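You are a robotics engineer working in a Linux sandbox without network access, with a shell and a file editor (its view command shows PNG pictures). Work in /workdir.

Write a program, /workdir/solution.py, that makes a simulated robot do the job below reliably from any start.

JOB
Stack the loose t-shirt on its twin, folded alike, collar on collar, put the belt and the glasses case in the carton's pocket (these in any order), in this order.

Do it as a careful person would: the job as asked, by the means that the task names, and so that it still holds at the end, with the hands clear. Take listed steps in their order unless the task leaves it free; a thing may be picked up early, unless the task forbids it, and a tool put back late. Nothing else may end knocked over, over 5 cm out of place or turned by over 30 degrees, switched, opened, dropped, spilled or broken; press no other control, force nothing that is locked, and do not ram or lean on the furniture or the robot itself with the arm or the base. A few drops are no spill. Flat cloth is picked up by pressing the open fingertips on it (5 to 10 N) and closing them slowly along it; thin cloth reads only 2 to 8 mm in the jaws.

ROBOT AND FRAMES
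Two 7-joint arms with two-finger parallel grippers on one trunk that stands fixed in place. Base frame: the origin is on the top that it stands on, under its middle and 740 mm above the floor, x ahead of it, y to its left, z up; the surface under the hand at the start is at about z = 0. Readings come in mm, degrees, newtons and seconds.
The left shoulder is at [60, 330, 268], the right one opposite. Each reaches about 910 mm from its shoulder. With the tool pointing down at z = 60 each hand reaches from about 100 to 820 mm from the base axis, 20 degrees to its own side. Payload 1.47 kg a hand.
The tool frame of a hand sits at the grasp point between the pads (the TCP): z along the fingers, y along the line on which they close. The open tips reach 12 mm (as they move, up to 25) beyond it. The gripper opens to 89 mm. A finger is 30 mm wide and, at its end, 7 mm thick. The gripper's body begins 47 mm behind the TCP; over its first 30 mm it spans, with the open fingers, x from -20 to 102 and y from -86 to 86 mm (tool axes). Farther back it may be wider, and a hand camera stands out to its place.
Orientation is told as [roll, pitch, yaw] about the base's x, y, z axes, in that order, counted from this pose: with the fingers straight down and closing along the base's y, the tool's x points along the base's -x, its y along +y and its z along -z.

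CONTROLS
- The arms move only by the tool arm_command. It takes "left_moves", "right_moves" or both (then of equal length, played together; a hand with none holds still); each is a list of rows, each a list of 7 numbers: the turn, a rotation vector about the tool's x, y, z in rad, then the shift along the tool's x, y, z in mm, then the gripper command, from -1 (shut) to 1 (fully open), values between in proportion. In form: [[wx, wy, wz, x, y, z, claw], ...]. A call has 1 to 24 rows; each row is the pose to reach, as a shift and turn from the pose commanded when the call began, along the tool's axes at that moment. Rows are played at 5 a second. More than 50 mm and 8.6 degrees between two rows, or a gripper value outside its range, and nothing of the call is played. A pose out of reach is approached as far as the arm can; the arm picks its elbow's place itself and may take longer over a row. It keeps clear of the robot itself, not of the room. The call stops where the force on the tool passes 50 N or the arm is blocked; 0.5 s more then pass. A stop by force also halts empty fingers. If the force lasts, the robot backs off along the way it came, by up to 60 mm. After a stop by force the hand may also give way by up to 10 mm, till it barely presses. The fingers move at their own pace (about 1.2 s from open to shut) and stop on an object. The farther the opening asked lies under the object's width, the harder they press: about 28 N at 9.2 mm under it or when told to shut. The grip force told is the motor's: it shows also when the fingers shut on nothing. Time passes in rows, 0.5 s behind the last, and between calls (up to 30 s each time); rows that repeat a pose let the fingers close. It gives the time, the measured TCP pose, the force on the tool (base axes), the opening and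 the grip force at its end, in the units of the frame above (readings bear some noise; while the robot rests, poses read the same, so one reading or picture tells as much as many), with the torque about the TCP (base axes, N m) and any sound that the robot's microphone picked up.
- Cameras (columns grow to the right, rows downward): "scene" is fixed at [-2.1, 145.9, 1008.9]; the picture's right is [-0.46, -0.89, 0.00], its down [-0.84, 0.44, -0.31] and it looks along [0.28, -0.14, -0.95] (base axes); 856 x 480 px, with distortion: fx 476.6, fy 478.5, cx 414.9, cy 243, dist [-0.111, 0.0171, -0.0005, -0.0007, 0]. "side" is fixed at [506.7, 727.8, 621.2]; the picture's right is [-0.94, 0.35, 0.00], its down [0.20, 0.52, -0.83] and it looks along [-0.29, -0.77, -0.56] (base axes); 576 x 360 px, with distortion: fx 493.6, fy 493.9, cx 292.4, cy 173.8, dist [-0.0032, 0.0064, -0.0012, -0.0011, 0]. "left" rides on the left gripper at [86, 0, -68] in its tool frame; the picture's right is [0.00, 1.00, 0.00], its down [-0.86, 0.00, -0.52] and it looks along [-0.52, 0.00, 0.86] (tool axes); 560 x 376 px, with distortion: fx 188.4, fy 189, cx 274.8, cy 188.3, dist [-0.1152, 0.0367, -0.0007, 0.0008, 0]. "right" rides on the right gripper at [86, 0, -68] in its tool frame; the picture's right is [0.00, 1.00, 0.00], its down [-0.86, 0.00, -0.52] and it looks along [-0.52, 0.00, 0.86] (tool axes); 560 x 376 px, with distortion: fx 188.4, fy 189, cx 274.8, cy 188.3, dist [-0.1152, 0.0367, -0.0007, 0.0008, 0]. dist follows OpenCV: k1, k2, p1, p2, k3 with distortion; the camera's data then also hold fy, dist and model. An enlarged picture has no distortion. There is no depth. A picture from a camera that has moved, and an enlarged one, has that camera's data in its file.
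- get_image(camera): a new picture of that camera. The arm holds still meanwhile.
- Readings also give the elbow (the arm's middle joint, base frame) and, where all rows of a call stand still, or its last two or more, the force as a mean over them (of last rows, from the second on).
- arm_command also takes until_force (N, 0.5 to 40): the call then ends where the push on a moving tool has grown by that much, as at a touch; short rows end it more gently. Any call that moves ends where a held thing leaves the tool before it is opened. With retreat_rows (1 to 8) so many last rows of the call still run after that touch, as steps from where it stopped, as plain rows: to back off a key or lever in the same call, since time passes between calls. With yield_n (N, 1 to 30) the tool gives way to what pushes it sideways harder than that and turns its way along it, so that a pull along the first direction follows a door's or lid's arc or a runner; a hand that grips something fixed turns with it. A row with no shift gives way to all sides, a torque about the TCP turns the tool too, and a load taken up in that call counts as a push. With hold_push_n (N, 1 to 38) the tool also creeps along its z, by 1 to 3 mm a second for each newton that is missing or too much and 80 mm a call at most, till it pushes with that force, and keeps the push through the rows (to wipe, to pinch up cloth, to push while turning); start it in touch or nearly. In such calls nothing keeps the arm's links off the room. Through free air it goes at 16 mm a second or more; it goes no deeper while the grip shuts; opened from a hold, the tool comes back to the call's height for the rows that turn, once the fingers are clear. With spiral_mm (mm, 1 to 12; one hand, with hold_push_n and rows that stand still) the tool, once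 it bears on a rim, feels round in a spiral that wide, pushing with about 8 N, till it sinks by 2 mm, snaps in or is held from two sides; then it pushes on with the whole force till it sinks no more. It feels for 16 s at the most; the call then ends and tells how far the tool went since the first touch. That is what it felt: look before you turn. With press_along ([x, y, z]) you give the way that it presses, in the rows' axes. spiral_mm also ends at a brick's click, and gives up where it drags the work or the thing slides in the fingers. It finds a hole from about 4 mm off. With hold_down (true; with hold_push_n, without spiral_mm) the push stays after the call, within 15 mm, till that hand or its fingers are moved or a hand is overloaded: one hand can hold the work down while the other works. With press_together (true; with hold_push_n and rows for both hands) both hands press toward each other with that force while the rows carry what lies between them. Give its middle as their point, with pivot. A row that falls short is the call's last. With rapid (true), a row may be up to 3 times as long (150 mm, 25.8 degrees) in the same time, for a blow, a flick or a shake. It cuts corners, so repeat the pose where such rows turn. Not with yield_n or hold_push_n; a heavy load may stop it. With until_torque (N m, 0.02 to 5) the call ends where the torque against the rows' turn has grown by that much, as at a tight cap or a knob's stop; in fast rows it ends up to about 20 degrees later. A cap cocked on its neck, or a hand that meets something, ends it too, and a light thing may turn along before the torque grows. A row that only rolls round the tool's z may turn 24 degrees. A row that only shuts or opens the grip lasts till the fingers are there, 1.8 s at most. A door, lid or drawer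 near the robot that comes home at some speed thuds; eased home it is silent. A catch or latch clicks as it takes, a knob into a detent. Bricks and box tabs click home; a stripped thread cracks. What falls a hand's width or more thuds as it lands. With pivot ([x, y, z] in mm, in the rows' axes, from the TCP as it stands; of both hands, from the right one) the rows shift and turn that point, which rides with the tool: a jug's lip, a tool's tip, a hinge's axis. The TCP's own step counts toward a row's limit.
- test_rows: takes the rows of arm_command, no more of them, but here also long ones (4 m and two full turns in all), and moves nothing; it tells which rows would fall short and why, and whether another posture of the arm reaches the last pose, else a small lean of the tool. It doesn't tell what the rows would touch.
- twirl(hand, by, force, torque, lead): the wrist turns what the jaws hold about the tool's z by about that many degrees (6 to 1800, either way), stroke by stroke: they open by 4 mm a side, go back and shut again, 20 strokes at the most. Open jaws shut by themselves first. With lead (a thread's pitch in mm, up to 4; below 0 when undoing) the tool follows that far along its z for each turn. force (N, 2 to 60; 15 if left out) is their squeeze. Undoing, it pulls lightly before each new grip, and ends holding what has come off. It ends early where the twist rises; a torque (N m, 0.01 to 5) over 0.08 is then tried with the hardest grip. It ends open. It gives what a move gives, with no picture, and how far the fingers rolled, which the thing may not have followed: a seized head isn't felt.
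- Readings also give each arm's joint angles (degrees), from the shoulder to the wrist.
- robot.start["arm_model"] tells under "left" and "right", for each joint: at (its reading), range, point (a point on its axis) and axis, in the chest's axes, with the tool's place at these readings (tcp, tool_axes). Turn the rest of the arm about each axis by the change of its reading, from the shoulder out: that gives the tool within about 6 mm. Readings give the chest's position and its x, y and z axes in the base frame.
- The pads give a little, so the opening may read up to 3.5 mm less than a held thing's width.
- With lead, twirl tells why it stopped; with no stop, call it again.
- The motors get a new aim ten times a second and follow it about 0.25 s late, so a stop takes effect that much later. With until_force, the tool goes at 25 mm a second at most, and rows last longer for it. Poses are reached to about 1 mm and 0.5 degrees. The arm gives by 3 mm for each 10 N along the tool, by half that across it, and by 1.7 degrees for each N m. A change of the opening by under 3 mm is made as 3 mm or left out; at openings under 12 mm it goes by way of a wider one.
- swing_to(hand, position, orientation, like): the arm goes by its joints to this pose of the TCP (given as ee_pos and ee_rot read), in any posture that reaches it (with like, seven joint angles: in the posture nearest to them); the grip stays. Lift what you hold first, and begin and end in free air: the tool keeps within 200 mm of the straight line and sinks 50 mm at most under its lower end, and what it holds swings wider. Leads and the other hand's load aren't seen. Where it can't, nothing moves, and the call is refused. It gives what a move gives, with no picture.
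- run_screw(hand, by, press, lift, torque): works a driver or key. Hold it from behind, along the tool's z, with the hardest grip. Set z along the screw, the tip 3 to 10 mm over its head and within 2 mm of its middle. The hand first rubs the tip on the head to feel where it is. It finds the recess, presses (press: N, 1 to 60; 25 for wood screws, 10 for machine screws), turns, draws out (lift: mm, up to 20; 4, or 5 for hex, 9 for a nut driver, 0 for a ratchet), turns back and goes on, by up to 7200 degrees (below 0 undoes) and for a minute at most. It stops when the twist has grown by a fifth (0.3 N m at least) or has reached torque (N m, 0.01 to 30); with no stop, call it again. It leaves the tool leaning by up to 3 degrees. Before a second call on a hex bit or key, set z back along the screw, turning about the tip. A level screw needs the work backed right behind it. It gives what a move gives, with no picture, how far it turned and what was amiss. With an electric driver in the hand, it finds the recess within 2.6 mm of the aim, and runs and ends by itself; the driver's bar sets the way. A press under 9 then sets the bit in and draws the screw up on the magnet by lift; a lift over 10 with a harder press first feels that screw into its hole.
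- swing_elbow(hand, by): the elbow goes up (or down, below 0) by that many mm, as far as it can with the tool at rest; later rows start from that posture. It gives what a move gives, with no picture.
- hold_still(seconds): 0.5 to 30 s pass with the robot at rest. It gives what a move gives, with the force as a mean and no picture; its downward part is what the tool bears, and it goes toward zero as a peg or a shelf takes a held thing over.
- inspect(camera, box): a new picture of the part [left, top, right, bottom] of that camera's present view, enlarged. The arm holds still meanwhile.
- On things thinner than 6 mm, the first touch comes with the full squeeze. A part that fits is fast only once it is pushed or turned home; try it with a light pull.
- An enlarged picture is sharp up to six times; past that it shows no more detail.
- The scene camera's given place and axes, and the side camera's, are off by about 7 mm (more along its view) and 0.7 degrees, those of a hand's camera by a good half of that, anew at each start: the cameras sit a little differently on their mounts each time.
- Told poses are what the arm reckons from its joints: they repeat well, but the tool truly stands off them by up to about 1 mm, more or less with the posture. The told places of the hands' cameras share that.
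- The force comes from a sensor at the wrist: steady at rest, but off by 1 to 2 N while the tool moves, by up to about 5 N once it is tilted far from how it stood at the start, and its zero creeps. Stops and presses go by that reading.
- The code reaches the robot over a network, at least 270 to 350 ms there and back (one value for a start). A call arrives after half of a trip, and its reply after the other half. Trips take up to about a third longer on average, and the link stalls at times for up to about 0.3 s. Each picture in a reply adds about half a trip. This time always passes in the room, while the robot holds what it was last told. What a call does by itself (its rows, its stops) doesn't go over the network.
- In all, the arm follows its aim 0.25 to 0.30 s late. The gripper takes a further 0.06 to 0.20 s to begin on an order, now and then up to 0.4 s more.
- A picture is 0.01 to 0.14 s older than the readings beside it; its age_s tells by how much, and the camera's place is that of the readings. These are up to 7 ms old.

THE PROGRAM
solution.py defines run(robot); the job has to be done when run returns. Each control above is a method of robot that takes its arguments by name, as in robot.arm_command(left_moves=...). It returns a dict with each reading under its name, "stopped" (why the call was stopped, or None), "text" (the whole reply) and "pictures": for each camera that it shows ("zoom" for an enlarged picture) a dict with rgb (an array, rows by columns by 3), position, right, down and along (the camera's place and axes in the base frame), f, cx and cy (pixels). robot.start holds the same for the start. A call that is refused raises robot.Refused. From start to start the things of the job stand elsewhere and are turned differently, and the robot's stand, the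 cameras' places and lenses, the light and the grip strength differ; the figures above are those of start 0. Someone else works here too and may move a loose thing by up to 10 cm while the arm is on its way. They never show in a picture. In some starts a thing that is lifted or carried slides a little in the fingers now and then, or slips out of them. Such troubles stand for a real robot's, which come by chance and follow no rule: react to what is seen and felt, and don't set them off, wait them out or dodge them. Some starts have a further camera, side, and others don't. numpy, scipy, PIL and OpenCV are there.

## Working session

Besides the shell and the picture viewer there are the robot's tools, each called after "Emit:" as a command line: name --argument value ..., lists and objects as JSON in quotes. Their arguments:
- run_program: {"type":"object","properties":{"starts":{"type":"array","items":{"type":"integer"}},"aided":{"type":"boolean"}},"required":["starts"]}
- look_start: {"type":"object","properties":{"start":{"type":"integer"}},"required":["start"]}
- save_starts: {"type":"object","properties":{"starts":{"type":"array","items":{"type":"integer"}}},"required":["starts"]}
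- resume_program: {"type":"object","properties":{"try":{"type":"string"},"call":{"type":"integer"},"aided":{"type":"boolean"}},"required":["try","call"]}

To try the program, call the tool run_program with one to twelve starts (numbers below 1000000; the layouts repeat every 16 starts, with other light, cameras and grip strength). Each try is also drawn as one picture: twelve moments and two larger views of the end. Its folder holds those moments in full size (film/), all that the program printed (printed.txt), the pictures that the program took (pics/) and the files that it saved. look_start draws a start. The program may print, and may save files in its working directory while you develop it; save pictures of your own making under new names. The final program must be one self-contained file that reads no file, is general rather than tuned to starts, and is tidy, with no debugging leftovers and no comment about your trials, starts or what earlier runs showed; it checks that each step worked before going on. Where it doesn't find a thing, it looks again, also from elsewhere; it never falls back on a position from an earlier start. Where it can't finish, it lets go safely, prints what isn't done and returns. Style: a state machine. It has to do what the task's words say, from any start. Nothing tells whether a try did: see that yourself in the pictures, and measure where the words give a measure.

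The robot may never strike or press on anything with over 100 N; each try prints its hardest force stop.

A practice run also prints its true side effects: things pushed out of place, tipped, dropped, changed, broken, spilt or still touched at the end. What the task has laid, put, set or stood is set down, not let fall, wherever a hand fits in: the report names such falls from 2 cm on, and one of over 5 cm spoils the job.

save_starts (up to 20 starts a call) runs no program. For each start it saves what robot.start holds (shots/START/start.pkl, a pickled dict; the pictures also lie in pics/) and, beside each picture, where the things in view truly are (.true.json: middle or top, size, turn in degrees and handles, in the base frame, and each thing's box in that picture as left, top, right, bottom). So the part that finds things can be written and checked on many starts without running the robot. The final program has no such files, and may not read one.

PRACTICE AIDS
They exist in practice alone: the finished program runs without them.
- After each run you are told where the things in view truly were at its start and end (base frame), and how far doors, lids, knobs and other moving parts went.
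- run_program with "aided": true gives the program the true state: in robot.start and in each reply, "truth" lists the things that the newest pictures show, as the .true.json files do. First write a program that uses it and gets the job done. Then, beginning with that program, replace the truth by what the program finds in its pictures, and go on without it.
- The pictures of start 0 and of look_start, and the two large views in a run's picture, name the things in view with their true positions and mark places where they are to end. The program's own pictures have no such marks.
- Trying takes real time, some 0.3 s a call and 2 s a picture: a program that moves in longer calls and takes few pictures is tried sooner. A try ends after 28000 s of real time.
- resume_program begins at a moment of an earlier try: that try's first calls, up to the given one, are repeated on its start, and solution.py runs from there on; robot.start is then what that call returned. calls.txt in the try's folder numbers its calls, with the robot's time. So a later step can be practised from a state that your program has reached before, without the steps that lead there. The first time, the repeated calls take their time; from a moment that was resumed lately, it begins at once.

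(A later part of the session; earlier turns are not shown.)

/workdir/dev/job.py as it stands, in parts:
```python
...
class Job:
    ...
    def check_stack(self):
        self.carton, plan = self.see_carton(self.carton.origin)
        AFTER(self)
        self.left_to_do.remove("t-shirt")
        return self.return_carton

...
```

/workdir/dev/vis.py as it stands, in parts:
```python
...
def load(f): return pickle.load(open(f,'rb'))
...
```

```bash
cd /workdir && sed -n 420,560p dev/job.py; cat dev/dbg2.py dev/var.py dev/raw.py dev/tops.py dev/ik.py; ls runs | tail -30; ls runs/014_start130
```

```text
    def room_for_hand(self, yaw):
        """The least gap between the gripper, so turned over the thing, and what stands round it."""
        hand = Frame(self.thing.origin, yaw)
        body = np.array([hand.point(a, b) for a, b in ((-102, 22), (-102, -22), (-60, 0), (25, 0), (20, 86), (20, -86), (-20, 86), (-20, -86))])
        fingers = np.array([hand.point(a, b) for a in (-15, 15) for b in (-50, 50)])
        gaps = [np.linalg.norm(body - post, axis=1).min() - radius for post, radius in POSTS]
        return min(*gaps, self.carton.gap(fingers).min() + 10, 30)

    def way_to_pocket(self, yaw):
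        kind, pocket, start = THINGS[self.name], self.pocket(), self.thing.origin
        z = kind["grip"] + RIM + 15
        turn = pocket.angle + (0 if self.name == "glasses case" else 90)
        gate, slot = pocket.point(-CARTON[0] / 2 - 80, 0), pocket.point(kind["slot"], 0)
        yaw = self.arms.unwound("left", start, yaw)
        ends = [self.arms.unwound("left", slot, turn + half) for half in (0, 180)]
        ends = [e for e in ends if abs(wrap(e - self.arms.azimuth("left", slot))) > 40]
        end = min(ends, key=lambda e: abs(e - yaw))
        return [dict(tip=at(start, z)), dict(tip=at(gate, z), yaw=end), dict(tip=at(slot, z))]

    def approach(self):
        """Finds a turn of the hand and a posture that serve for the whole way, and goes over the thing."""
        arms, kind, xy = self.arms, THINGS[self.name], self.thing.origin
        arms.inner["left"] = -np.inf
        azimuth = arms.azimuth("left", xy)
        yaws = self.thing.angle + (np.array([0, 180]) if self.name == "glasses case" else np.arange(0, 360, 30))
        yaws = sorted(yaws, key=lambda yaw: abs(wrap(yaw - azimuth - 180)) / 20 - self.room_for_hand(yaw))[:3]
        folds = (0, 1, -1) if norm(xy - arms.shoulder["left"][:2]) > 195 else (1, -1, 0)
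        for fold in folds:
            try:
                arms.swing("left", (340, 320, 280), 180, fold=fold)
            except self.robot.Refused as e:
                LOG("refused", e)
                continue
            for yaw in yaws:
                hover = [dict(tip=at(arms.shoulder["left"][:2] + 250 * heading(azimuth / 2), 170), yaw=(180 + arms.unwound("left", xy, yaw)) / 2),
                         dict(tip=at(xy, 120), yaw=yaw, opening=88)]
                down = [dict(tip=at(xy, kind["grip"]))]
                LOG("try", fold, yaw, self.room_for_hand(yaw))
                if arms.can({"left": hover + down + self.way_to_pocket(yaw)}):
                    arms.move({"left": hover})
                    return self.grasp
        raise Trouble("the %s is out of reach" % self.name)

    def grasp(self):
        arms, kind = self.arms, THINGS[self.name]
        seen = kind["find"](self.eye.close(self.thing.origin, (150, 150), kind["height"] * 0.6))
        if seen is None:
            return self.find_thing
        LOG("hover", seen.origin, seen.angle, seen.size, seen.origin - self.thing.origin)
        moved, self.thing = norm(seen.origin - self.thing.origin), seen
        if moved > 20:
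            return self.find_thing
        yaw = arms.state["left"][3]
        if self.name == "glasses case":
            yaw += wrap(seen.angle - yaw, 180)
        arms.go("left", at(seen.origin, kind["height"] + 12), yaw=yaw, opening=kind["width"] + 24)
        if arms.feel_down("left", kind["grip"]) > kind["grip"] + 5:
            raise Trouble("the fingers met something on the way down")
        arms.go("left", opening=0)
        self.check_grip()
        return self.stow

    def check_grip(self):
        if abs(self.arms.opening("left") - THINGS[self.name]["width"]) > 9:
            raise Trouble("the %s is not in the fingers" % self.name)

    def stow(self):
        arms, kind = self.arms, THINGS[self.name]
        for point in self.way_to_pocket(arms.state["left"][3]):
            arms.move({"left": [point]}, 25)
            self.check_grip()
            SNAP(self, "left", "w")
        z = arms.feel_down("left", kind["grip"] - 2, 4)
        LOG("set down at", z - kind["grip"])
        if z > kind["grip"] + 18:
            raise Trouble("the %s does not go into the pocket" % self.name)
        arms.let_go(["left"], arms.opening("left") + 8, 150)
        arms.swing("left", (340, 320, 280), 180)
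        arms.inner["left"] = INNER
        return self.check_pocket

    def check_pocket(self):
        self.carton, plan = self.see_carton(self.carton.origin)
        for name, kind in THINGS.items():
            seen = kind["find"](plan)
            inside = seen is not None and (np.abs(self.pocket().local(seen.origin)) < (125, 22)).all()
            LOG(name, inside, None if seen is None else self.pocket().local(seen.origin))
            if inside and name in self.left_to_do:
                self.left_to_do.remove(name)
            elif not inside and name not in self.left_to_do:
                self.left_to_do.append(name)
        return self.find_thing if self.left_to_do else self.finish

    def finish(self):
        self.arms.rise(HANDS, 150)
        self.arms.move({h: [dict(tip=PARK[h], lean=(0, 0))] for h in HANDS})

    def recover(self, state):
        self.arms.let_go(HANDS, 70, 60)
        self.arms.rise(HANDS, 170)
        if "t-shirt" in self.left_to_do:
            self.left_to_do.remove("t-shirt")
            return self.return_carton
        self.arms.swing("left", (340, 320, 280), 180)
        self.arms.inner["left"] = INNER
        return self.check_pocket

    def run(self):
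        state, visits = self.survey, {}
        while state:
            visits[state] = visits.get(state, 0) + 1
            LOG("==", state.__name__)
            try:
                if visits[state] > (12 if state == self.read_shirt else 5 if "t-shirt" not in self.left_to_do else 2):
                    if "t-shirt" not in self.left_to_do:
                        break
                    raise Trouble("too many tries")
                state = state()
            except (Trouble, self.robot.Refused) as trouble:
                print("%s: %s" % (state.__name__, trouble))
                LOG("TROUBLE", trouble)
                state = self.recover(state)

import time, pickle, os, sys
def LOG(*a):
    with open('log.txt','a') as f: print(*[np.round(x,1).tolist() if isinstance(x,(np.ndarray,np.floating,float)) else x for x in a],file=f)
def startno(): return int(os.getcwd().split('start')[-1].split('_')[0])
class Spy:
    def __init__(s,robot):
        s.r=robot; s.start=robot.start; s.Refused=robot.Refused; s.n=0; s.last=robot.start; s.tag=''; s.job=None
    def __getattr__(s,name):
        def call(**kw):
            t0=time.time(); r=getattr(s.r,name)(**kw); s.n+=1
            if name in('get_image','inspect'):
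                p=dict(next(iter(r['pictures'].values()))); p['truth']=r.get('truth'); p['cam']=kw['camera']; p['white']=s.job.eye.white; p['bias']=s.job.eye.bias.copy(); p['yaw']=s.job.arms.state['left'][3]
                fr=sys._getframe(); names=[]
                while fr: names.append(fr.f_code.co_name); fr=fr.f_back
                st=names[names.index('run')-1]
                f='p%03d_%s'%(s.n,s.tag or st); s.tag=''; pickle.dump(p,open(f+'.pkl','wb'))
                want=[np.array(t[k]).astype(int).tolist() for t in r.get('truth') or [] if 'neck' in t and st in('read_shirt','check_stack') for k in('own_corners','neck','corners','top_z')]
                want+=[(t['name'][:4],t['centre'],t['yaw'],t['tilt']) for t in r.get('truth') or [] if t['name'] in THINGS and st in('find_thing','grasp','stow','check_pocket')]
                LOG(s.n,'pic',f,str(want).replace(', ',',').replace('.0',''))
            elif name=='test_rows': LOG(s.n,name,r['text'][:300])
            else:
                s.last=r
                hs=[h for h in HANDS if h+'_moves' in kw or kw.get('hand')==h]
                extra=[l[:200] for l in r['text'].split('\n') if not l.startswith(('left_','right_','chest','time')) and 'joints allow' not in l]
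                LOG(s.n,'push' if 'hold_push_n' in kw else name[:5],'t=%.0f'%r['time_s'],*[f"{h[0]}{np.round(r[h+'_ee_pos']).astype(int).tolist()} F{np.round(r[h+'_contact_force']).astype(int).tolist()} o{r[h+'_opening']} j{np.round(r[h+'_joint angles']).astype(int).tolist()}".replace(', ',',') for h in hs],*extra)
            return r
        return call
def SNAP(job,h,tag):
    if tag in SNAPS: job.robot.tag=tag; job.robot.inspect(camera=h,box=[150,130,410,330])
def side_view(job,tag):
    c=job.twin_frame().origin
    job.eye.go(c+(20,-260),yaw=90,lean=-15,height=230); job.robot.tag=tag; job.eye.close(c,(150,130),40)
def AFTER(job):
    if TUNE['pat']:
        A=job.arms; t=job.twin_frame(); side_view(job,'side0')
        A.go('left',at(t.origin,150),yaw=t.angle+180,lean=(0,0),opening=70)
        for a in(-85,-45,0,45,75):
            A.go('left',at(t.point(a,0),90),opening=88); A.go('left',at(t.point(a,0),45)); A.feel_down('left',15,8); A.go('left',at(t.point(a,0),90))
        job.see_carton(job.carton.origin)
    side_view(job,'side1')
SNAPS='g'
def run(robot):
    try:
        TUNE.update(VARIANT(startno())); LOG(TUNE)
        spy=Spy(robot); spy.job=Job(spy); spy.job.run()
    except Exception as e:
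        import traceback; LOG(traceback.format_exc()); print('EXC',repr(e))
def VARIANT(n):
    v=n%16%12
    flap=[{},dict(margin=-4),dict(lean=(0,0),z=12,run=42,up=0),dict(margin=-4,lean=(0,0),z=12,run=42,up=0),dict(margin=-10,op=36,lean=(0,0),z=12,run=42,up=0),dict(margin=-4,lean=(12,25),z=8,run=42,up=2)][v%6]
    half=[dict(hlen=92),dict(hlen=92,hmargin=-4,hlean=0,hz=24,hrun=42),dict(kind='b',hmargin=15,hop=40,hlen=100,cop=54,cmargin=8,cpush=12),dict(hlen=92,cmargin=4,clean=0,cz=44,crun=50)][v%4]
    return dict(flap,**half,pat=v%2)
# raw.py out cols width crop files.pkl
import pickle,cv2,sys,numpy as np
a=sys.argv; cols=int(a[2]); W=int(a[3]); cr=float(a[4]); ims=[]
for f in a[5:]:
    im=pickle.load(open(f,'rb'))['rgb'][...,::-1] if f.endswith('pkl') else cv2.imread(f)
    h,w=im.shape[:2]; im=im[:,int(w*cr):w-int(w*cr)]; im=np.clip(im*(150/np.percentile(im,80)),0,255).astype(np.uint8)
    k=W/im.shape[1]; im=cv2.resize(im,None,fx=k,fy=k,interpolation=cv2.INTER_AREA)[:,:W]; im=np.pad(im,((0,0),(0,W-im.shape[1]),(0,0)))
    cv2.putText(im,f.replace('runs/','').replace('start','')[:-4],(3,12),0,.45,(0,255,0),1); ims.append(im)
H=max(i.shape[0] for i in ims); ims=[np.pad(i,((0,H-i.shape[0]),(0,0),(0,0))) for i in ims]
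while len(ims)%cols: ims.append(ims[0]*0)
cv2.imwrite(a[1],np.vstack([np.hstack(ims[i:i+cols]) for i in range(0,len(ims),cols)]))
import sys; sys.path.insert(0,'/workdir/dev')
from vis import *
# tops.py out cols x0 x1 y0 y1 z scale files
a=sys.argv; cols=int(a[2]); x0,x1,y0,y1,z,s=map(float,a[3:9])
ims=[]
for f in a[9:]:
    im=top(load(f),x0,x1,y0,y1,z,s); cv2.putText(im,f.replace('runs/','')[:-4],(30,im.shape[0]-6),0,.5,(0,255,0),1); ims.append(im)
while len(ims)%cols: ims.append(ims[0]*0)
cv2.imwrite(a[1],np.vstack([np.hstack(ims[i:i+cols]) for i in range(0,len(ims),cols)]))
import pickle,numpy as np
from scipy.spatial.transform import Rotation as R
from scipy.optimize import least_squares
M=pickle.load(open('/workdir/shots/0/start.pkl','rb'))['arm_model']
def fk(h,q,full=False):
    m=M[h]; T=np.eye(3); t=np.zeros(3); pts=[]
    for p,a,d in zip(np.array(m['point']),np.array(m['axis']),np.array(q)-m['at']):
        pts.append(T@p+t+[0,0,268])
        r=R.from_rotvec(a/np.linalg.norm(a)*d,degrees=True).as_matrix()
        t=t+T@(p-r@p); T=T@r
    P=T@m['tcp']+t+[0,0,268]; A=T@np.array(m['tool_axes']).T
    return (P,A,pts) if full else (P,A)
def ik(h,P,A,seed,w=.02):
    lo,hi=np.array(M[h]['range']).T
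    def f(q):
        p,a=fk(h,q); return np.r_[p-P,300*R.from_matrix(a@A.T).as_rotvec(),w*(q-seed)]
    r=least_squares(f,np.clip(seed,lo+4,hi-4),bounds=(lo+3,hi-3)); return r.x,np.linalg.norm(r.fun[:6])
if __name__=='__main__':
    D=np.diag([-1.,1,-1]); rng=np.random.default_rng(0)
    for r in(127,165,210):
      for z in(30,):
        P=np.array([60+r,330,z]); A=R.from_euler('z',180,degrees=True).as_matrix()@D; out={}
        for k in range(120):
            lo,hi=np.array(M['left']['range']).T
            q,e=ik('left',P,A,rng.uniform(lo,hi),.002)
            if e<1:
                pts=fk('left',q,True)[2]; w=pts[5]-P; phi=int(np.degrees(np.arctan2(w[1],w[0]))//30*30)
                if pts[3][2]>300 and phi>=0: out.setdefault((phi,q[1]>0,q[5]>0),(q.round().astype(int).tolist(),pts[3].round().tolist()))
        print(r,z)
        for k in sorted(out): print('  ',k[0],out[k])
012_start16
012_start24
012_start32
012_start48
012_start64
012_start80
013_start17
013_start18
013_start19
013_start20
013_start23
013_start24
013_start25
013_start26
013_start27
013_start28
013_start29
013_start30
014_start128
014_start129
014_start130
014_start131
014_start132
014_start133
014_start134
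014_start135
014_start136
014_start137
014_start138
014_start139
calls.txt
film
film.png
log.txt
p003_survey.pkl
p005_survey.pkl
p007_calibrate.pkl
p009_calibrate.pkl
p011_calibrate.pkl
p013_find_room.pkl
p014_find_room.pkl
p016_read_shirt.pkl
p030_read_shirt.pkl
p041_read_shirt.pkl
p047_g.pkl
p051_read_shirt.pkl
p056_g.pkl
p060_read_shirt.pkl
p069_read_shirt.pkl
p071_fetch_carton.pkl
p081_check_stack.pkl
p083_side1.pkl
p085_find_thing.pkl
p098_check_pocket.pkl
p100_find_thing.pkl
p113_check_pocket.pkl
p115_find_thing.pkl
p128_check_pocket.pkl
p130_find_thing.pkl
p143_check_pocket.pkl
p145_find_thing.pkl
p158_check_pocket.pkl
pics
printed.txt
solution.py
```

```bash
cd /workdir && for s in $(seq 128 139); do echo "=== $s"; grep -E "^(shirt|first fold|TROUBLE|room)" runs/014_start$s/log.txt | cut -c1-190; done
```

```text
=== 128
room -444.0 63.0 -190.5 1 -62.0 bias [-2.2, 3.3, -7.8] [-4.7, 43.5] [218.6, 181.9]
shirt heap [632.6, -82.8] -3.5 L 207.0 W 184.4 A 27996.5 False False [[75, 87], [92, 92], [92, 62]]
shirt heap [557.0, -200.5] 0.0 L 266.0 W 395.0 A 81236.5 False True [[102, 122], [125, 194], [226, 187]]
shirt heap [610.3, -109.3] 19.1 L 430.2 W 320.0 A 135122.0 False True [[156, 160], [160, 160], [176, 165]]
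shirt flat [642.0, -102.5] 0.0 L 436.0 W 275.0 A 110103.5 False True [[137, 137], [116, 135], [114, 151]]
first fold at [89.0, 113.0] centre [642.0, -78.0]
shirt flat [644.1, -59.8] 2.0 L 438.9 W 194.3 A 75225.5 False False [[97, 96], [78, 97], [82, 93]]
shirt packet [447.0, -76.0] 0.0 L 239.0 W 198.0 A 42874.5 False False [[97, 92], [97, 98], [86, 91]]
TROUBLE found nothing from any lookout
TROUBLE the glasses case does not go into the pocket
TROUBLE found nothing from any lookout
TROUBLE found nothing from any lookout
TROUBLE found nothing from any lookout
TROUBLE found nothing from any lookout
TROUBLE found nothing from any lookout
=== 129
room -244.0 263.0 9.5 -1 -7.0 bias [6.5, 1.9, 0.2] [-4.3, 43.2] [219.5, 180.8]
shirt heap [525.6, 95.1] 4.8 L 208.6 W 183.4 A 25325.0 False False [[74, 87], [91, 91], [91, 67]]
shirt heap [551.0, 1.5] 0.0 L 265.0 W 397.0 A 83983.0 False True [[104, 178], [123, 194], [218, 221]]
shirt heap [607.0, 6.5] -0.0 L 424.0 W 317.0 A 130105.0 False True [[156, 152], [157, 159], [185, 157]]
shirt flat [642.5, 44.4] 3.1 L 437.8 W 252.3 A 103819.0 False False [[119, 125], [122, 121], [153, 122]]
first fold at [88.1, 91.7] centre [644.4, 10.3]
shirt flat [643.3, 9.8] 3.2 L 437.5 W 183.3 A 74355.5 False False [[87, 90], [91, 86], [88, 86]]
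shirt packet [447.2, -2.4] 3.3 L 235.9 W 187.5 A 40842.5 False False [[93, 90], [91, 92], [93, 91]]
shirt packet [446.8, -2.8] 2.9 L 235.7 W 187.4 A 40762.0 False False [[93, 89], [91, 92], [92, 92]]
TROUBLE found nothing from any lookout
TROUBLE found nothing from any lookout
TROUBLE found nothing from any lookout
TROUBLE found nothing from any lookout
TROUBLE found nothing from any lookout
=== 130
room -441.0 73.0 -184.0 1 -52.0 bias [-1.3, -2.5, 6.1] [-3.9, 42.4] [218.9, 180.8]
shirt heap [557.7, -142.9] -19.3 L 210.7 W 183.0 A 27971.0 False False [[74, 86], [91, 91], [91, 68]]
shirt heap [554.0, -204.5] 0.0 L 274.0 W 393.0 A 84771.5 False True [[104, 141], [127, 189], [226, 214]]
shirt heap [609.1, -103.5] 18.5 L 430.6 W 320.8 A 134104.5 False True [[157, 160], [162, 158], [174, 160]]
shirt flat [647.0, -100.0] 0.0 L 436.0 W 246.0 A 105227.0 False False [[104, 121], [122, 124], [123, 134]]
first fold at [90.0, 68.0] centre [647.0, -63.0]
shirt flat [653.0, -66.0] 0.0 L 438.0 W 186.0 A 74901.5 False False [[79, 69], [93, 93], [97, 92]]
shirt packet [645.5, -64.6] -0.3 L 197.7 W 197.1 A 36386.5 True False [[96, 91], [98, 94], [95, 96]]
TROUBLE the glasses case is out of reach
TROUBLE the glasses case is out of reach
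TROUBLE the glasses case is out of reach
TROUBLE the glasses case is out of reach
TROUBLE the glasses case is out of reach
=== 131
room -443.0 69.0 -187.0 1 -56.0 bias [-0.1, -0.8, 7.7] [-4.0, 42.2] [219.3, 181.7]
shirt heap [541.7, -146.4] -27.2 L 208.9 W 183.8 A 28805.0 False False [[73, 87], [91, 91], [91, 67]]
shirt heap [542.9, -252.1] -9.8 L 280.7 W 358.2 A 83493.5 False True [[152, 158], [157, 162], [223, 201]]
shirt heap [612.5, -107.3] 18.7 L 430.1 W 323.0 A 134859.5 False True [[161, 156], [158, 162], [180, 165]]
shirt flat [640.0, -108.5] 0.0 L 436.0 W 251.0 A 107296.5 False False [[111, 121], [126, 126], [128, 134]]
first fold at [91.0, 75.0] centre [640.0, -72.0]
shirt flat [642.0, -71.0] 0.0 L 437.0 W 180.0 A 73683.5 False False [[80, 71], [89, 90], [92, 89]]
shirt packet [438.3, -74.8] -0.8 L 232.1 W 193.2 A 40355.5 False False [[96, 96], [93, 89], [93, 89]]
TROUBLE found nothing from any lookout
TROUBLE the glasses case does not go into the pocket
TROUBLE found nothing from any lookout
TROUBLE found nothing from any lookout
TROUBLE found nothing from any lookout
TROUBLE found nothing from any lookout
TROUBLE found nothing from any lookout
=== 132
room -443.0 70.0 -186.5 1 -55.0 bias [0.4, -1.2, 2.4] [-5.2, 42.7] [220.7, 181.9]
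shirt heap [609.7, -134.5] -20.6 L 207.8 W 184.2 A 28389.0 False False [[74, 86], [92, 92], [92, 63]]
shirt heap [568.0, -216.5] 0.0 L 294.0 W 377.0 A 83786.0 False True [[109, 70], [141, 183], [241, 188]]
shirt heap [607.7, -112.9] 18.7 L 420.3 W 326.7 A 130986.0 False True [[162, 150], [158, 165], [172, 155]]
shirt flat [652.0, -104.0] 0.0 L 433.0 W 256.0 A 108428.0 False False [[127, 113], [124, 131], [119, 126]]
first fold at [83.0, 90.0] centre [652.0, -66.0]
shirt flat [665.8, -58.6] 1.4 L 443.1 W 175.7 A 71476.5 False False [[87, 59], [85, 89], [84, 90]]
shirt packet [475.0, -65.5] 0.0 L 237.0 W 191.0 A 39713.0 False False [[95, 95], [90, 86], [90, 85]]
TROUBLE the glasses case does not go into the pocket
TROUBLE the belt is out of reach
TROUBLE a move ended early (out of reach)
=== 133
room -445.0 64.0 -190.5 1 -61.0 bias [0.5, 4.9, -5.4] [-4.8, 43.5] [219.4, 181.9]
shirt heap [580.8, -135.9] -14.8 L 207.8 W 183.5 A 27294.0 False False [[74, 86], [91, 91], [91, 66]]
shirt heap [554.0, -208.0] 0.0 L 276.0 W 390.0 A 83982.0 False True [[104, 115], [131, 190], [220, 203]]
shirt heap [609.0, -107.6] 19.8 L 428.6 W 321.0 A 133387.0 False True [[160, 152], [159, 161], [180, 154]]
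shirt flat [647.0, -118.0] 0.0 L 436.0 W 244.0 A 103606.0 False False [[97, 114], [124, 123], [129, 126]]
first fold at [91.0, 59.0] centre [647.0, -79.0]
shirt flat [647.0, -80.0] 0.0 L 430.0 W 192.0 A 77692.0 False False [[76, 72], [97, 96], [111, 95]]
shirt packet [462.0, -74.5] 0.0 L 243.0 W 213.0 A 46541.0 False False [[103, 106], [104, 100], [105, 100]]
TROUBLE a move ended early (stopped in row 2 (left hand): the held thing left the tool; the commanded pose is now the measured one)
TROUBLE the glasses case does not go into the pocket
=== 134
room -447.0 59.0 -194.0 1 -66.0 bias [1.2, -1.4, 0.7] [-4.9, 43.7] [220.0, 181.9]
shirt heap [566.6, -167.8] -38.0 L 208.8 W 183.7 A 28726.5 False False [[75, 86], [91, 91], [91, 65]]
shirt heap [560.0, -174.0] 0.0 L 284.0 W 402.0 A 86242.5 False True [[105, 194], [129, 196], [206, 231]]
shirt heap [608.1, -109.3] 19.5 L 425.1 W 317.8 A 132010.5 False True [[157, 150], [158, 159], [169, 169]]
shirt flat [647.0, -111.5] 0.0 L 432.0 W 269.0 A 112118.5 False False [[134, 122], [126, 136], [121, 145]]
first fold at [94.0, 107.0] centre [647.0, -84.0]
shirt flat [657.0, -82.0] 0.0 L 440.0 W 218.0 A 81900.5 False False [[108, 109], [94, 100], [87, 94]]
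first fold at [34.0, 54.0] centre [657.0, -27.0]
shirt flat [660.1, -55.5] 5.9 L 438.6 W 187.7 A 75361.5 False False [[93, 75], [93, 93], [97, 75]]
shirt packet [671.0, -44.1] 9.9 L 211.5 W 199.4 A 37287.0 True False [[90, 98], [96, 99], [97, 96]]
TROUBLE found nothing from any lookout
TROUBLE the glasses case is out of reach
TROUBLE found nothing from any lookout
TROUBLE found nothing from any lookout
TROUBLE found nothing from any lookout
TROUBLE found nothing from any lookout
TROUBLE found nothing from any lookout
=== 135
room -442.0 65.0 -188.5 1 -60.0 bias [4.7, -4.3, 7.0] [-4.2, 43.0] [218.5, 181.5]
shirt heap [595.9, -159.1] -24.1 L 208.0 W 183.8 A 27236.0 False False [[74, 86], [91, 91], [91, 64]]
shirt heap [564.0, -210.5] 0.0 L 286.0 W 387.0 A 84399.5 False True [[106, 89], [134, 186], [234, 195]]
shirt heap [609.8, -107.3] 18.8 L 427.4 W 320.0 A 134047.5 False True [[158, 154], [161, 160], [185, 163]]
shirt flat [640.0, -106.0] 0.0 L 434.0 W 260.0 A 109237.5 False False [[125, 126], [127, 131], [119, 137]]
first fold at [91.0, 96.0] centre [640.0, -76.0]
shirt flat [643.9, -70.1] 0.6 L 434.4 W 192.1 A 77688.5 False False [[94, 91], [91, 95], [85, 92]]
shirt packet [439.0, -74.0] 0.0 L 229.0 W 200.0 A 41928.5 False False [[99, 98], [98, 100], [94, 94]]
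TROUBLE found nothing from any lookout
TROUBLE a move ended early (out of reach)
=== 136
room -146.0 364.0 109.0 -1 4.0 bias [-1.5, -1.4, 3.1] [-4.5, 42.0] [218.9, 180.8]
shirt heap [616.9, 213.5] 4.6 L 205.7 W 183.1 A 27862.0 False False [[77, 85], [91, 91], [91, 64]]
shirt heap [579.0, 92.5] 0.0 L 290.0 W 345.0 A 92220.0 False True [[140, 163], [157, 161], [226, 229]]
shirt heap [603.7, 69.6] -10.9 L 422.3 W 320.0 A 131978.0 False True [[151, 159], [161, 159], [173, 164]]
shirt flat [645.0, 58.5] 0.0 L 430.0 W 249.0 A 106403.0 False False [[115, 101], [125, 125], [142, 124]]
first fold at [89.0, 66.0] centre [645.0, 23.0]
shirt flat [648.0, 24.0] 0.0 L 431.0 W 188.0 A 74381.5 False False [[83, 69], [93, 94], [88, 97]]
TROUBLE a move ended early (out of reach)
TROUBLE found nothing from any lookout
TROUBLE found nothing from any lookout
TROUBLE found nothing from any lookout
TROUBLE found nothing from any lookout
TROUBLE found nothing from any lookout
=== 137
room -442.0 73.0 -184.5 1 -52.0 bias [-5.9, 3.2, 5.5] [-4.5, 43.5] [217.8, 180.8]
shirt heap [551.0, -114.0] 0.0 L 209.0 W 180.0 A 26792.5 False False [[75, 84], [89, 89], [87, 69]]
shirt heap [552.0, -196.5] 0.0 L 273.0 W 397.0 A 83506.0 False True [[99, 146], [124, 193], [229, 209]]
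shirt heap [612.7, -105.5] 18.6 L 430.0 W 322.5 A 135846.0 False True [[159, 154], [159, 162], [189, 163]]
shirt flat [638.0, -103.5] 0.0 L 431.0 W 251.0 A 106875.0 False False [[115, 114], [125, 126], [121, 131]]
first fold at [86.0, 78.0] centre [638.0, -66.0]
shirt flat [646.0, -55.0] 0.0 L 434.0 W 176.0 A 71433.0 False False [[78, 71], [87, 88], [87, 84]]
shirt packet [460.0, -57.5] 0.0 L 247.0 W 195.0 A 42550.0 False False [[97, 97], [92, 89], [91, 81]]
TROUBLE found nothing from any lookout
TROUBLE a move ended early (stopped in row 2 (left hand): the arm was blocked (arm near the robot's body); the commanded pose is now the measured one)
TROUBLE found nothing from any lookout
TROUBLE found nothing from any lookout
TROUBLE found nothing from any lookout
TROUBLE found nothing from any lookout
TROUBLE found nothing from any lookout
=== 138
room -445.0 73.0 -186.0 1 -52.0 bias [-3.9, -3.1, -5.9] [-4.8, 42.3] [219.2, 182.3]
shirt heap [585.0, -101.5] 0.0 L 207.0 W 183.0 A 27255.0 False False [[75, 85], [91, 91], [91, 64]]
shirt heap [562.0, -208.5] 0.0 L 279.0 W 381.0 A 83853.5 False True [[111, 107], [138, 184], [236, 206]]
shirt heap [611.9, -110.6] 18.6 L 428.3 W 320.3 A 133963.5 False True [[158, 154], [160, 161], [181, 165]]
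shirt flat [642.0, -106.0] 0.0 L 434.0 W 244.0 A 103946.5 False False [[109, 115], [121, 123], [121, 128]]
first fold at [82.0, 70.0] centre [642.0, -66.0]
shirt flat [645.0, -72.0] 0.0 L 434.0 W 178.0 A 72187.5 False False [[81, 72], [88, 90], [88, 87]]
shirt packet [644.7, -66.2] 3.9 L 198.2 W 191.4 A 33852.5 True False [[89, 84], [89, 89], [93, 93]]
TROUBLE the glasses case is out of reach
TROUBLE the glasses case is out of reach
TROUBLE the glasses case is out of reach
TROUBLE the glasses case is out of reach
TROUBLE found nothing from any lookout
=== 139
room -143.0 372.0 114.5 -1 7.0 bias [0.8, -8.1, -1.4] [-5.1, 43.0] [219.4, 181.6]
shirt heap [513.8, 143.4] -28.7 L 209.1 W 183.7 A 28882.5 False False [[73, 86], [91, 91], [91, 67]]
shirt heap [558.0, 92.5] 0.0 L 284.0 W 385.0 A 83201.5 False True [[107, 86], [130, 190], [228, 194]]
shirt heap [606.1, 58.8] -11.2 L 430.1 W 320.2 A 134712.0 False True [[160, 153], [160, 160], [179, 159]]
shirt flat [647.0, 62.8] 0.7 L 434.8 W 255.0 A 109047.5 False False [[127, 106], [127, 128], [150, 126]]
first fold at [94.7, 74.2] centre [647.4, 30.6]
TROUBLE a move ended early (out of reach)
TROUBLE found nothing from any lookout
TROUBLE found nothing from any lookout
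TROUBLE found nothing from any lookout
TROUBLE found nothing from any lookout
TROUBLE found nothing from any lookout
```

```bash
cd /workdir && python3 dev/raw.py v/a.png 4 400 0.12 $(for s in $(seq 128 139); do ls runs/014_start$s/*check_stack.pkl 2>/dev/null | head -1; done)
```

```text
(no output)
```

View /workdir/v/a.png

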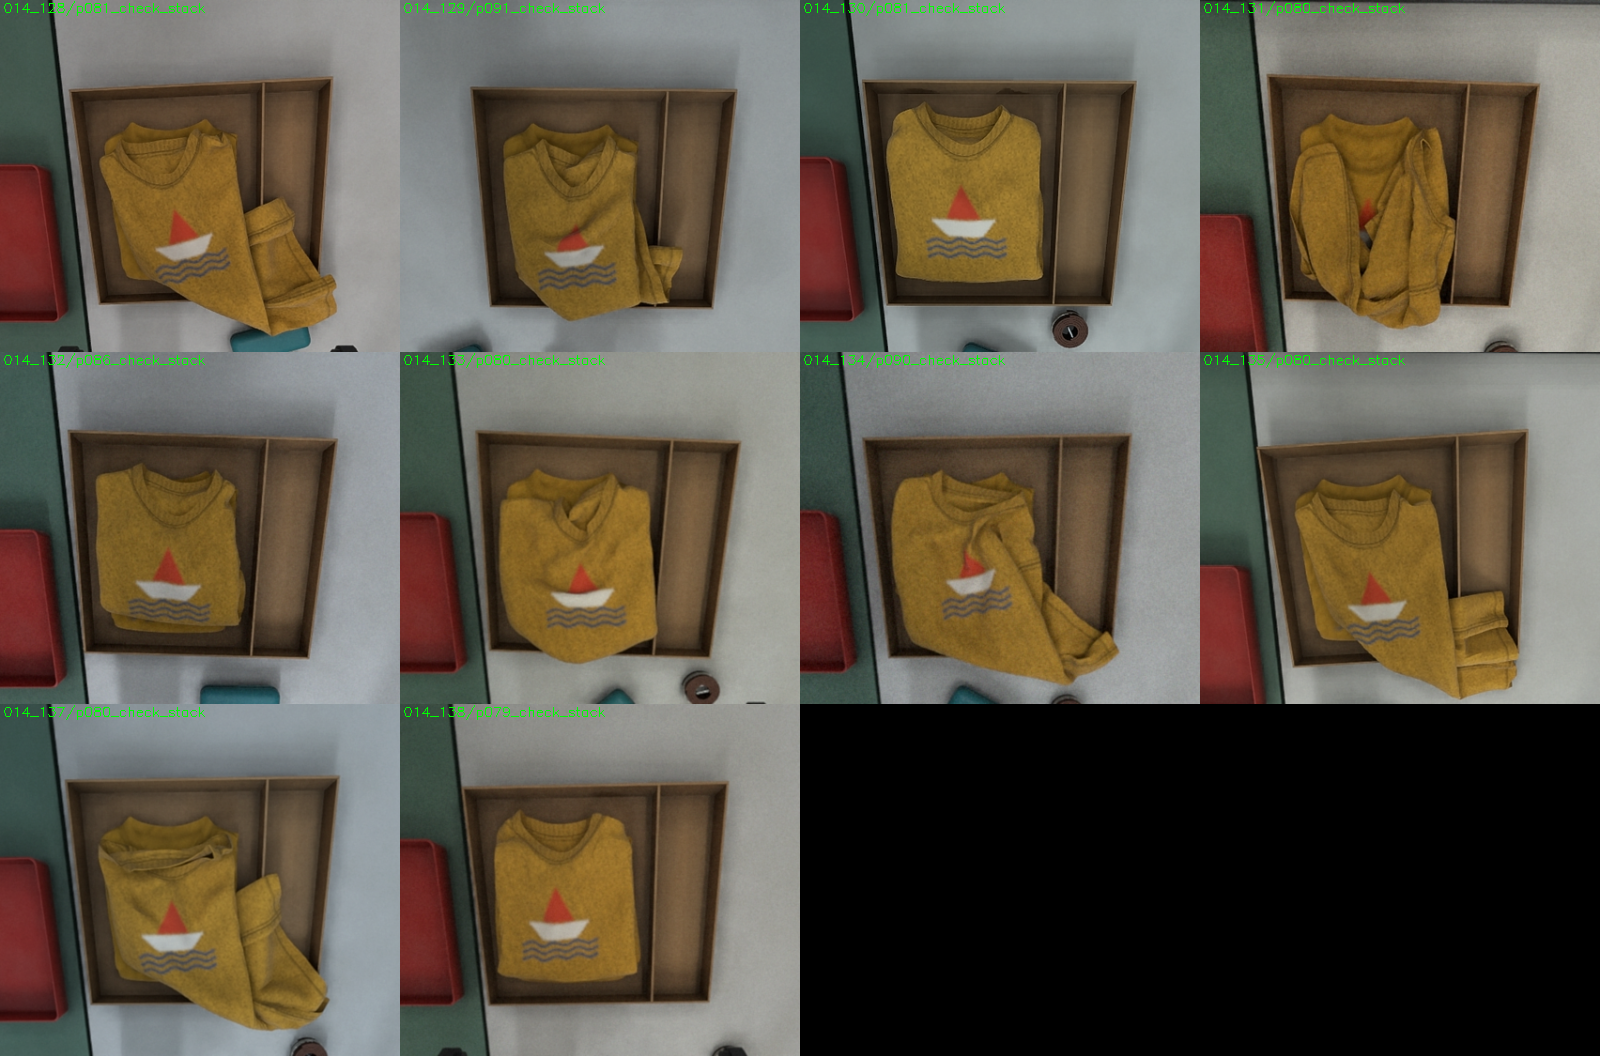

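```bash
cd /workdir && python3 dev/raw.py v/a.png 6 300 0.2 $(for s in $(seq 128 139); do ls runs/014_start$s/*read_shirt.pkl | sed -n 4p; done) $(for s in $(seq 128 138); do ls runs/014_start$s/*read_shirt.pkl | sed -n 5p; done);  python3 dev/raw.py v/b.png 6 300 0.2 $(for s in $(seq 128 138); do ls runs/014_start$s/*read_shirt.pkl | sed -n 6,7p; done)
```

```text
(no output)
```

View /workdir/v/a.png

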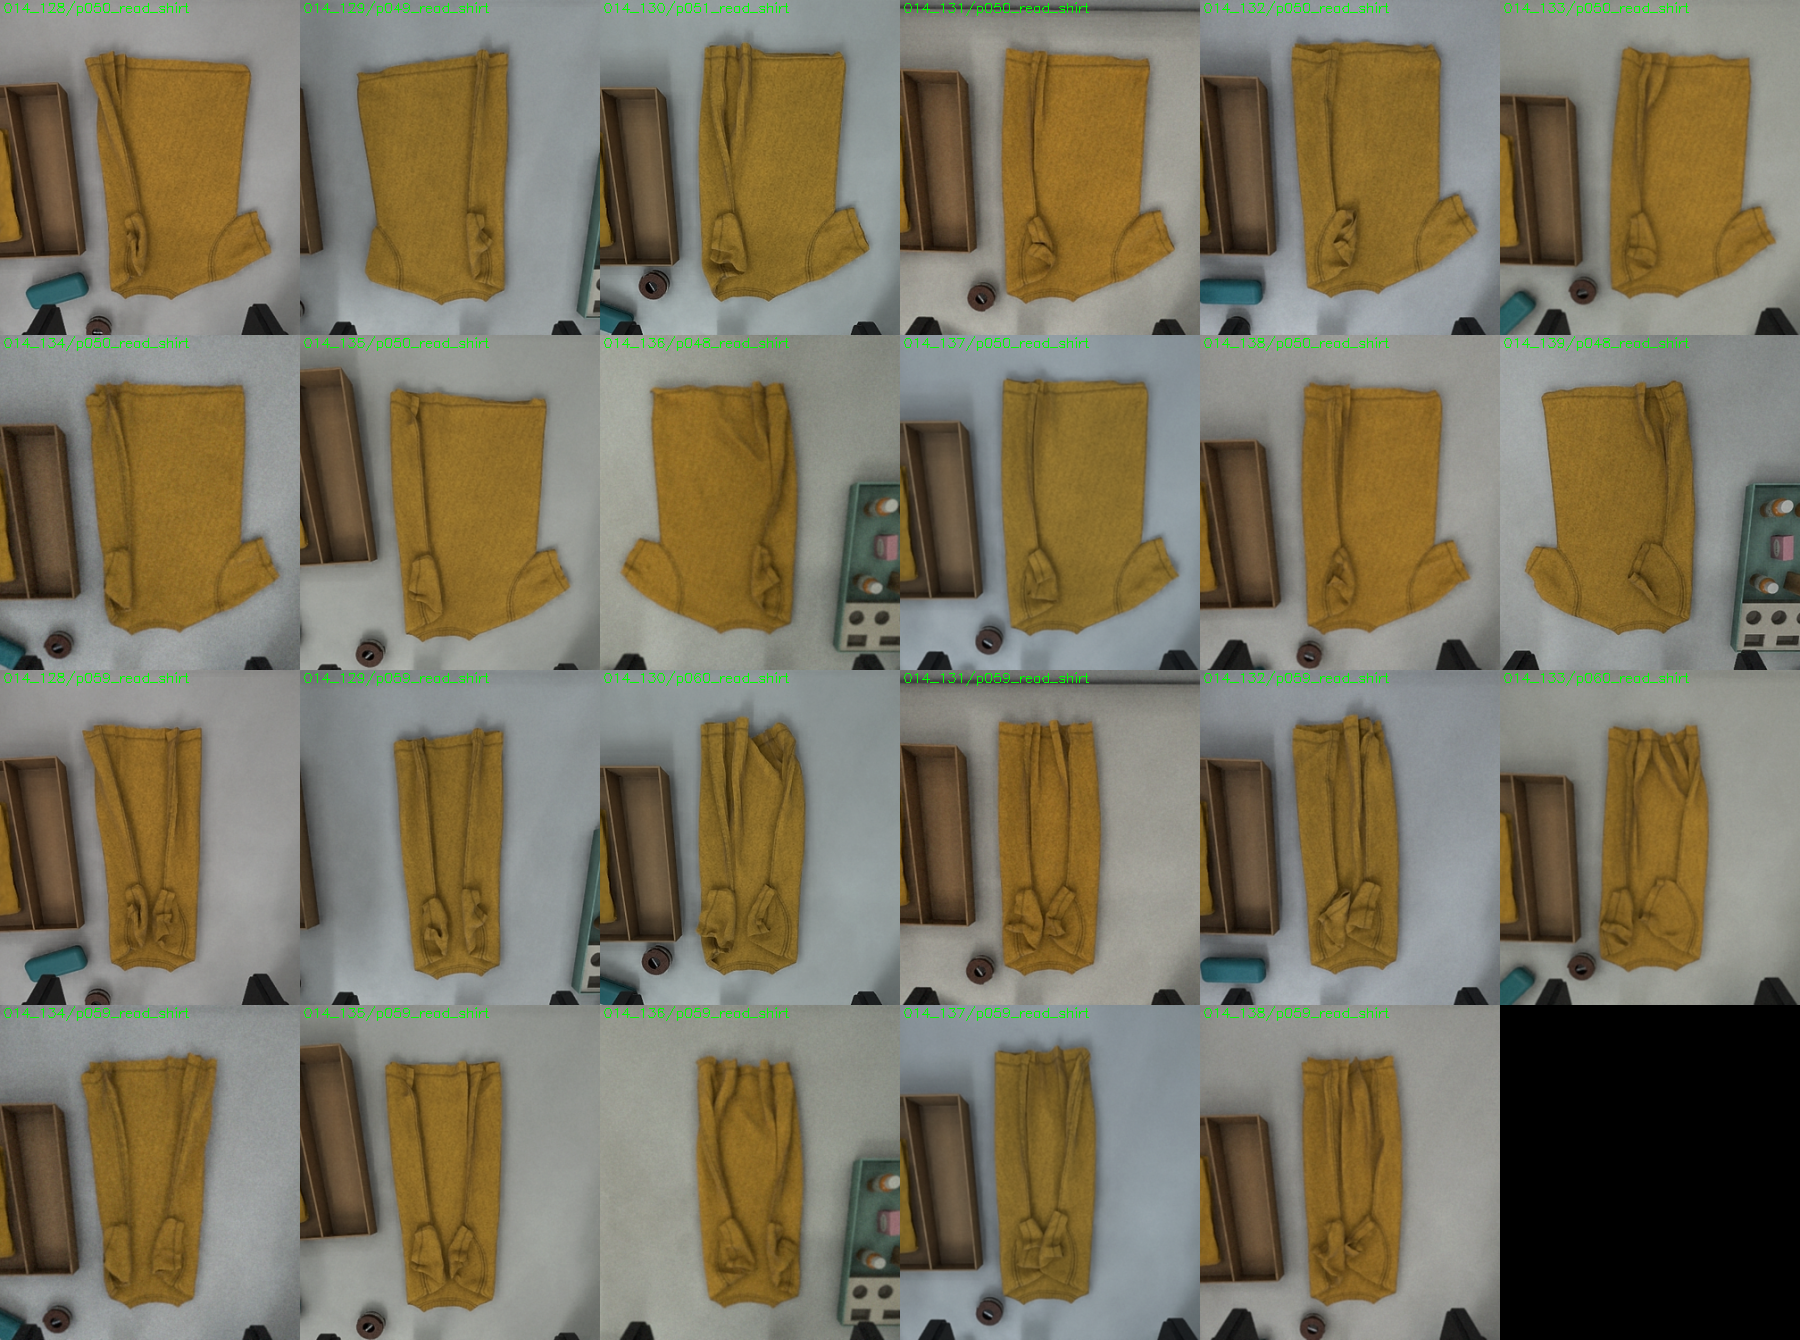

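View /workdir/v/b.png

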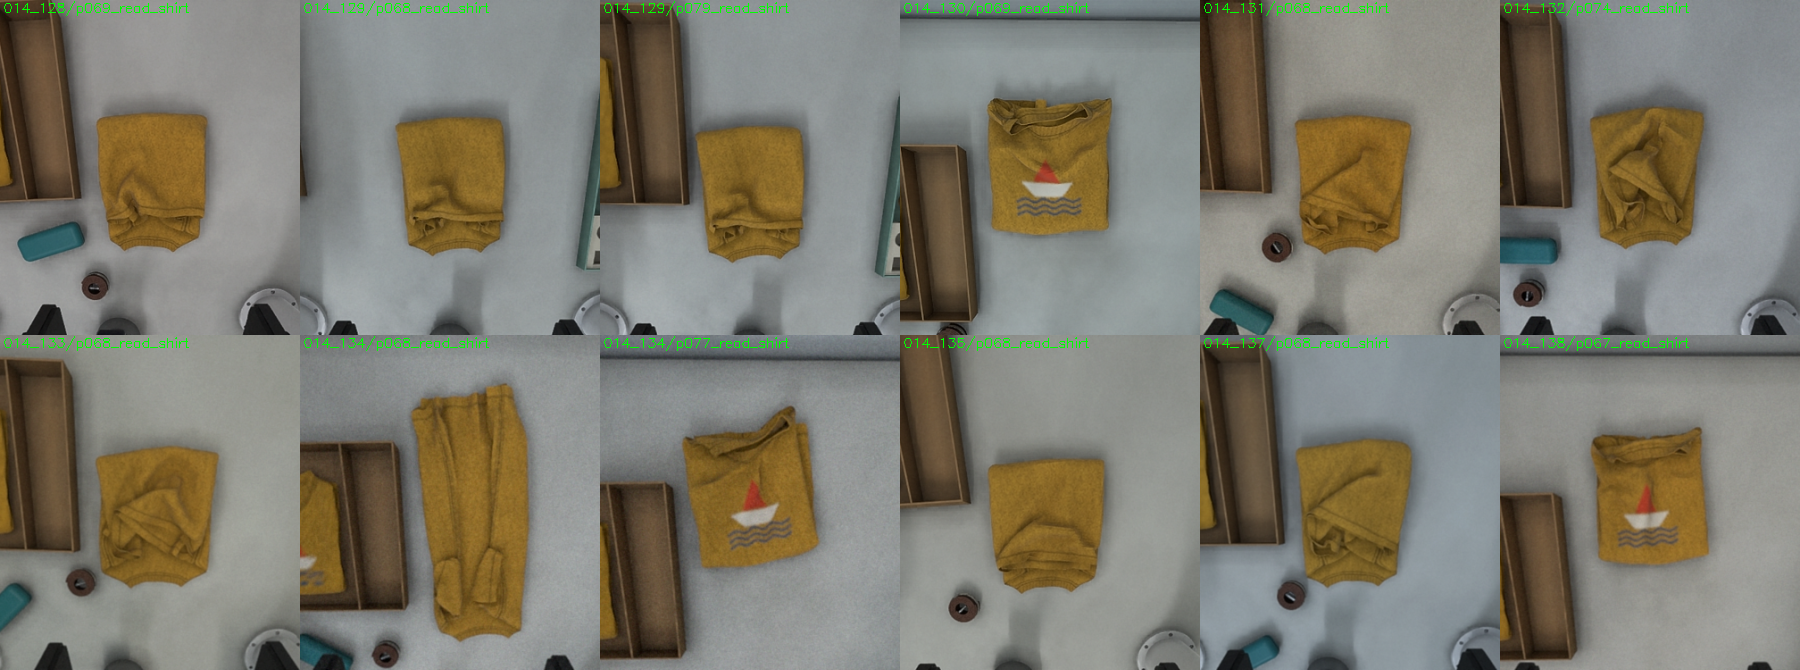

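```bash
cd /workdir && python3 - <<'E'
import pickle,glob,json
for s in (130,138,132):
    f=sorted(glob.glob(f'runs/014_start{s}/*check_stack.pkl'))[0]
    for t in pickle.load(open(f,'rb'))['truth']:
        if 'shirt' in t['name']: print(s,json.dumps(t)[:900])
E
python3 dev/raw.py v/a.png 3 560 0.0 runs/014_start13[028]/*side1.pkl runs/014_start129/*side[01].pkl runs/014_start135/*side[01].pkl runs/014_start137/*side[01].pkl
```

```text
130 {"name": "yellow t-shirt", "centre": [429.0, 281.0, 41.0], "corners": [[340.0, 175.0, 52.0], [531.0, 190.0, 26.0], [528.0, 367.0, 37.0], [340.0, 380.0, 39.0]], "top_z": 62.0, "own_corners": [[494.0, 320.0, 38.0], [502.0, 208.0, 32.0], [448.0, 282.0, 30.0], [478.0, 361.0, 30.0]], "lies_open": 0.29, "neck": [538.0, 281.0, 26.0]}
130 {"name": "folded yellow t-shirt", "centre": [431.0, 277.0, 14.0], "size": [189.0, 229.0, 21.0], "yaw": -91.0, "tilt": 0, "foot_top_z": [4.0, 25.0]}
138 {"name": "yellow t-shirt", "centre": [402.0, 283.0, 41.0], "corners": [[511.0, 203.0, 32.0], [507.0, 361.0, 29.0], [320.0, 378.0, 38.0], [319.0, 182.0, 35.0]], "top_z": 69.0, "own_corners": [[464.0, 310.0, 28.0], [472.0, 240.0, 31.0], [420.0, 273.0, 46.0], [426.0, 335.0, 40.0]], "lies_open": 0.26, "neck": [510.0, 288.0, 26.0]}
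138 {"name": "folded yellow t-shirt", "centre": [407.0, 280.0, 14.0], "size": [189.0, 229.0, 21.0], "yaw": -90.0, "tilt": 0, "foot_top_z": [4.0, 25.0]}
132 {"name": "yellow t-shirt", "centre": [452.0, 275.0, 45.0], "corners": [[363.0, 182.0, 35.0], [539.0, 192.0, 49.0], [552.0, 365.0, 36.0], [387.0, 368.0, 38.0]], "top_z": 73.0, "own_corners": [[549.0, 301.0, 37.0], [537.0, 212.0, 33.0], [468.0, 248.0, 47.0], [469.0, 344.0, 46.0]], "lies_open": 0.24, "neck": [548.0, 264.0, 30.0]}
132 {"name": "folded yellow t-shirt", "centre": [456.0, 278.0, 14.0], "size": [189.0, 229.0, 21.0], "yaw": -92.0, "tilt": 0, "foot_top_z": [4.0, 25.0]}Traceback (most recent call last):
  File "/workdir/dev/raw.py", line 5, in <module>
    im=pickle.load(open(f,'rb'))['rgb'][...,::-1] if f.endswith('pkl') else cv2.imread(f)
                   ~~~~^^^^^^^^
FileNotFoundError: [Errno 2] No such file or directory: 'runs/014_start135/*side[01].pkl'
```

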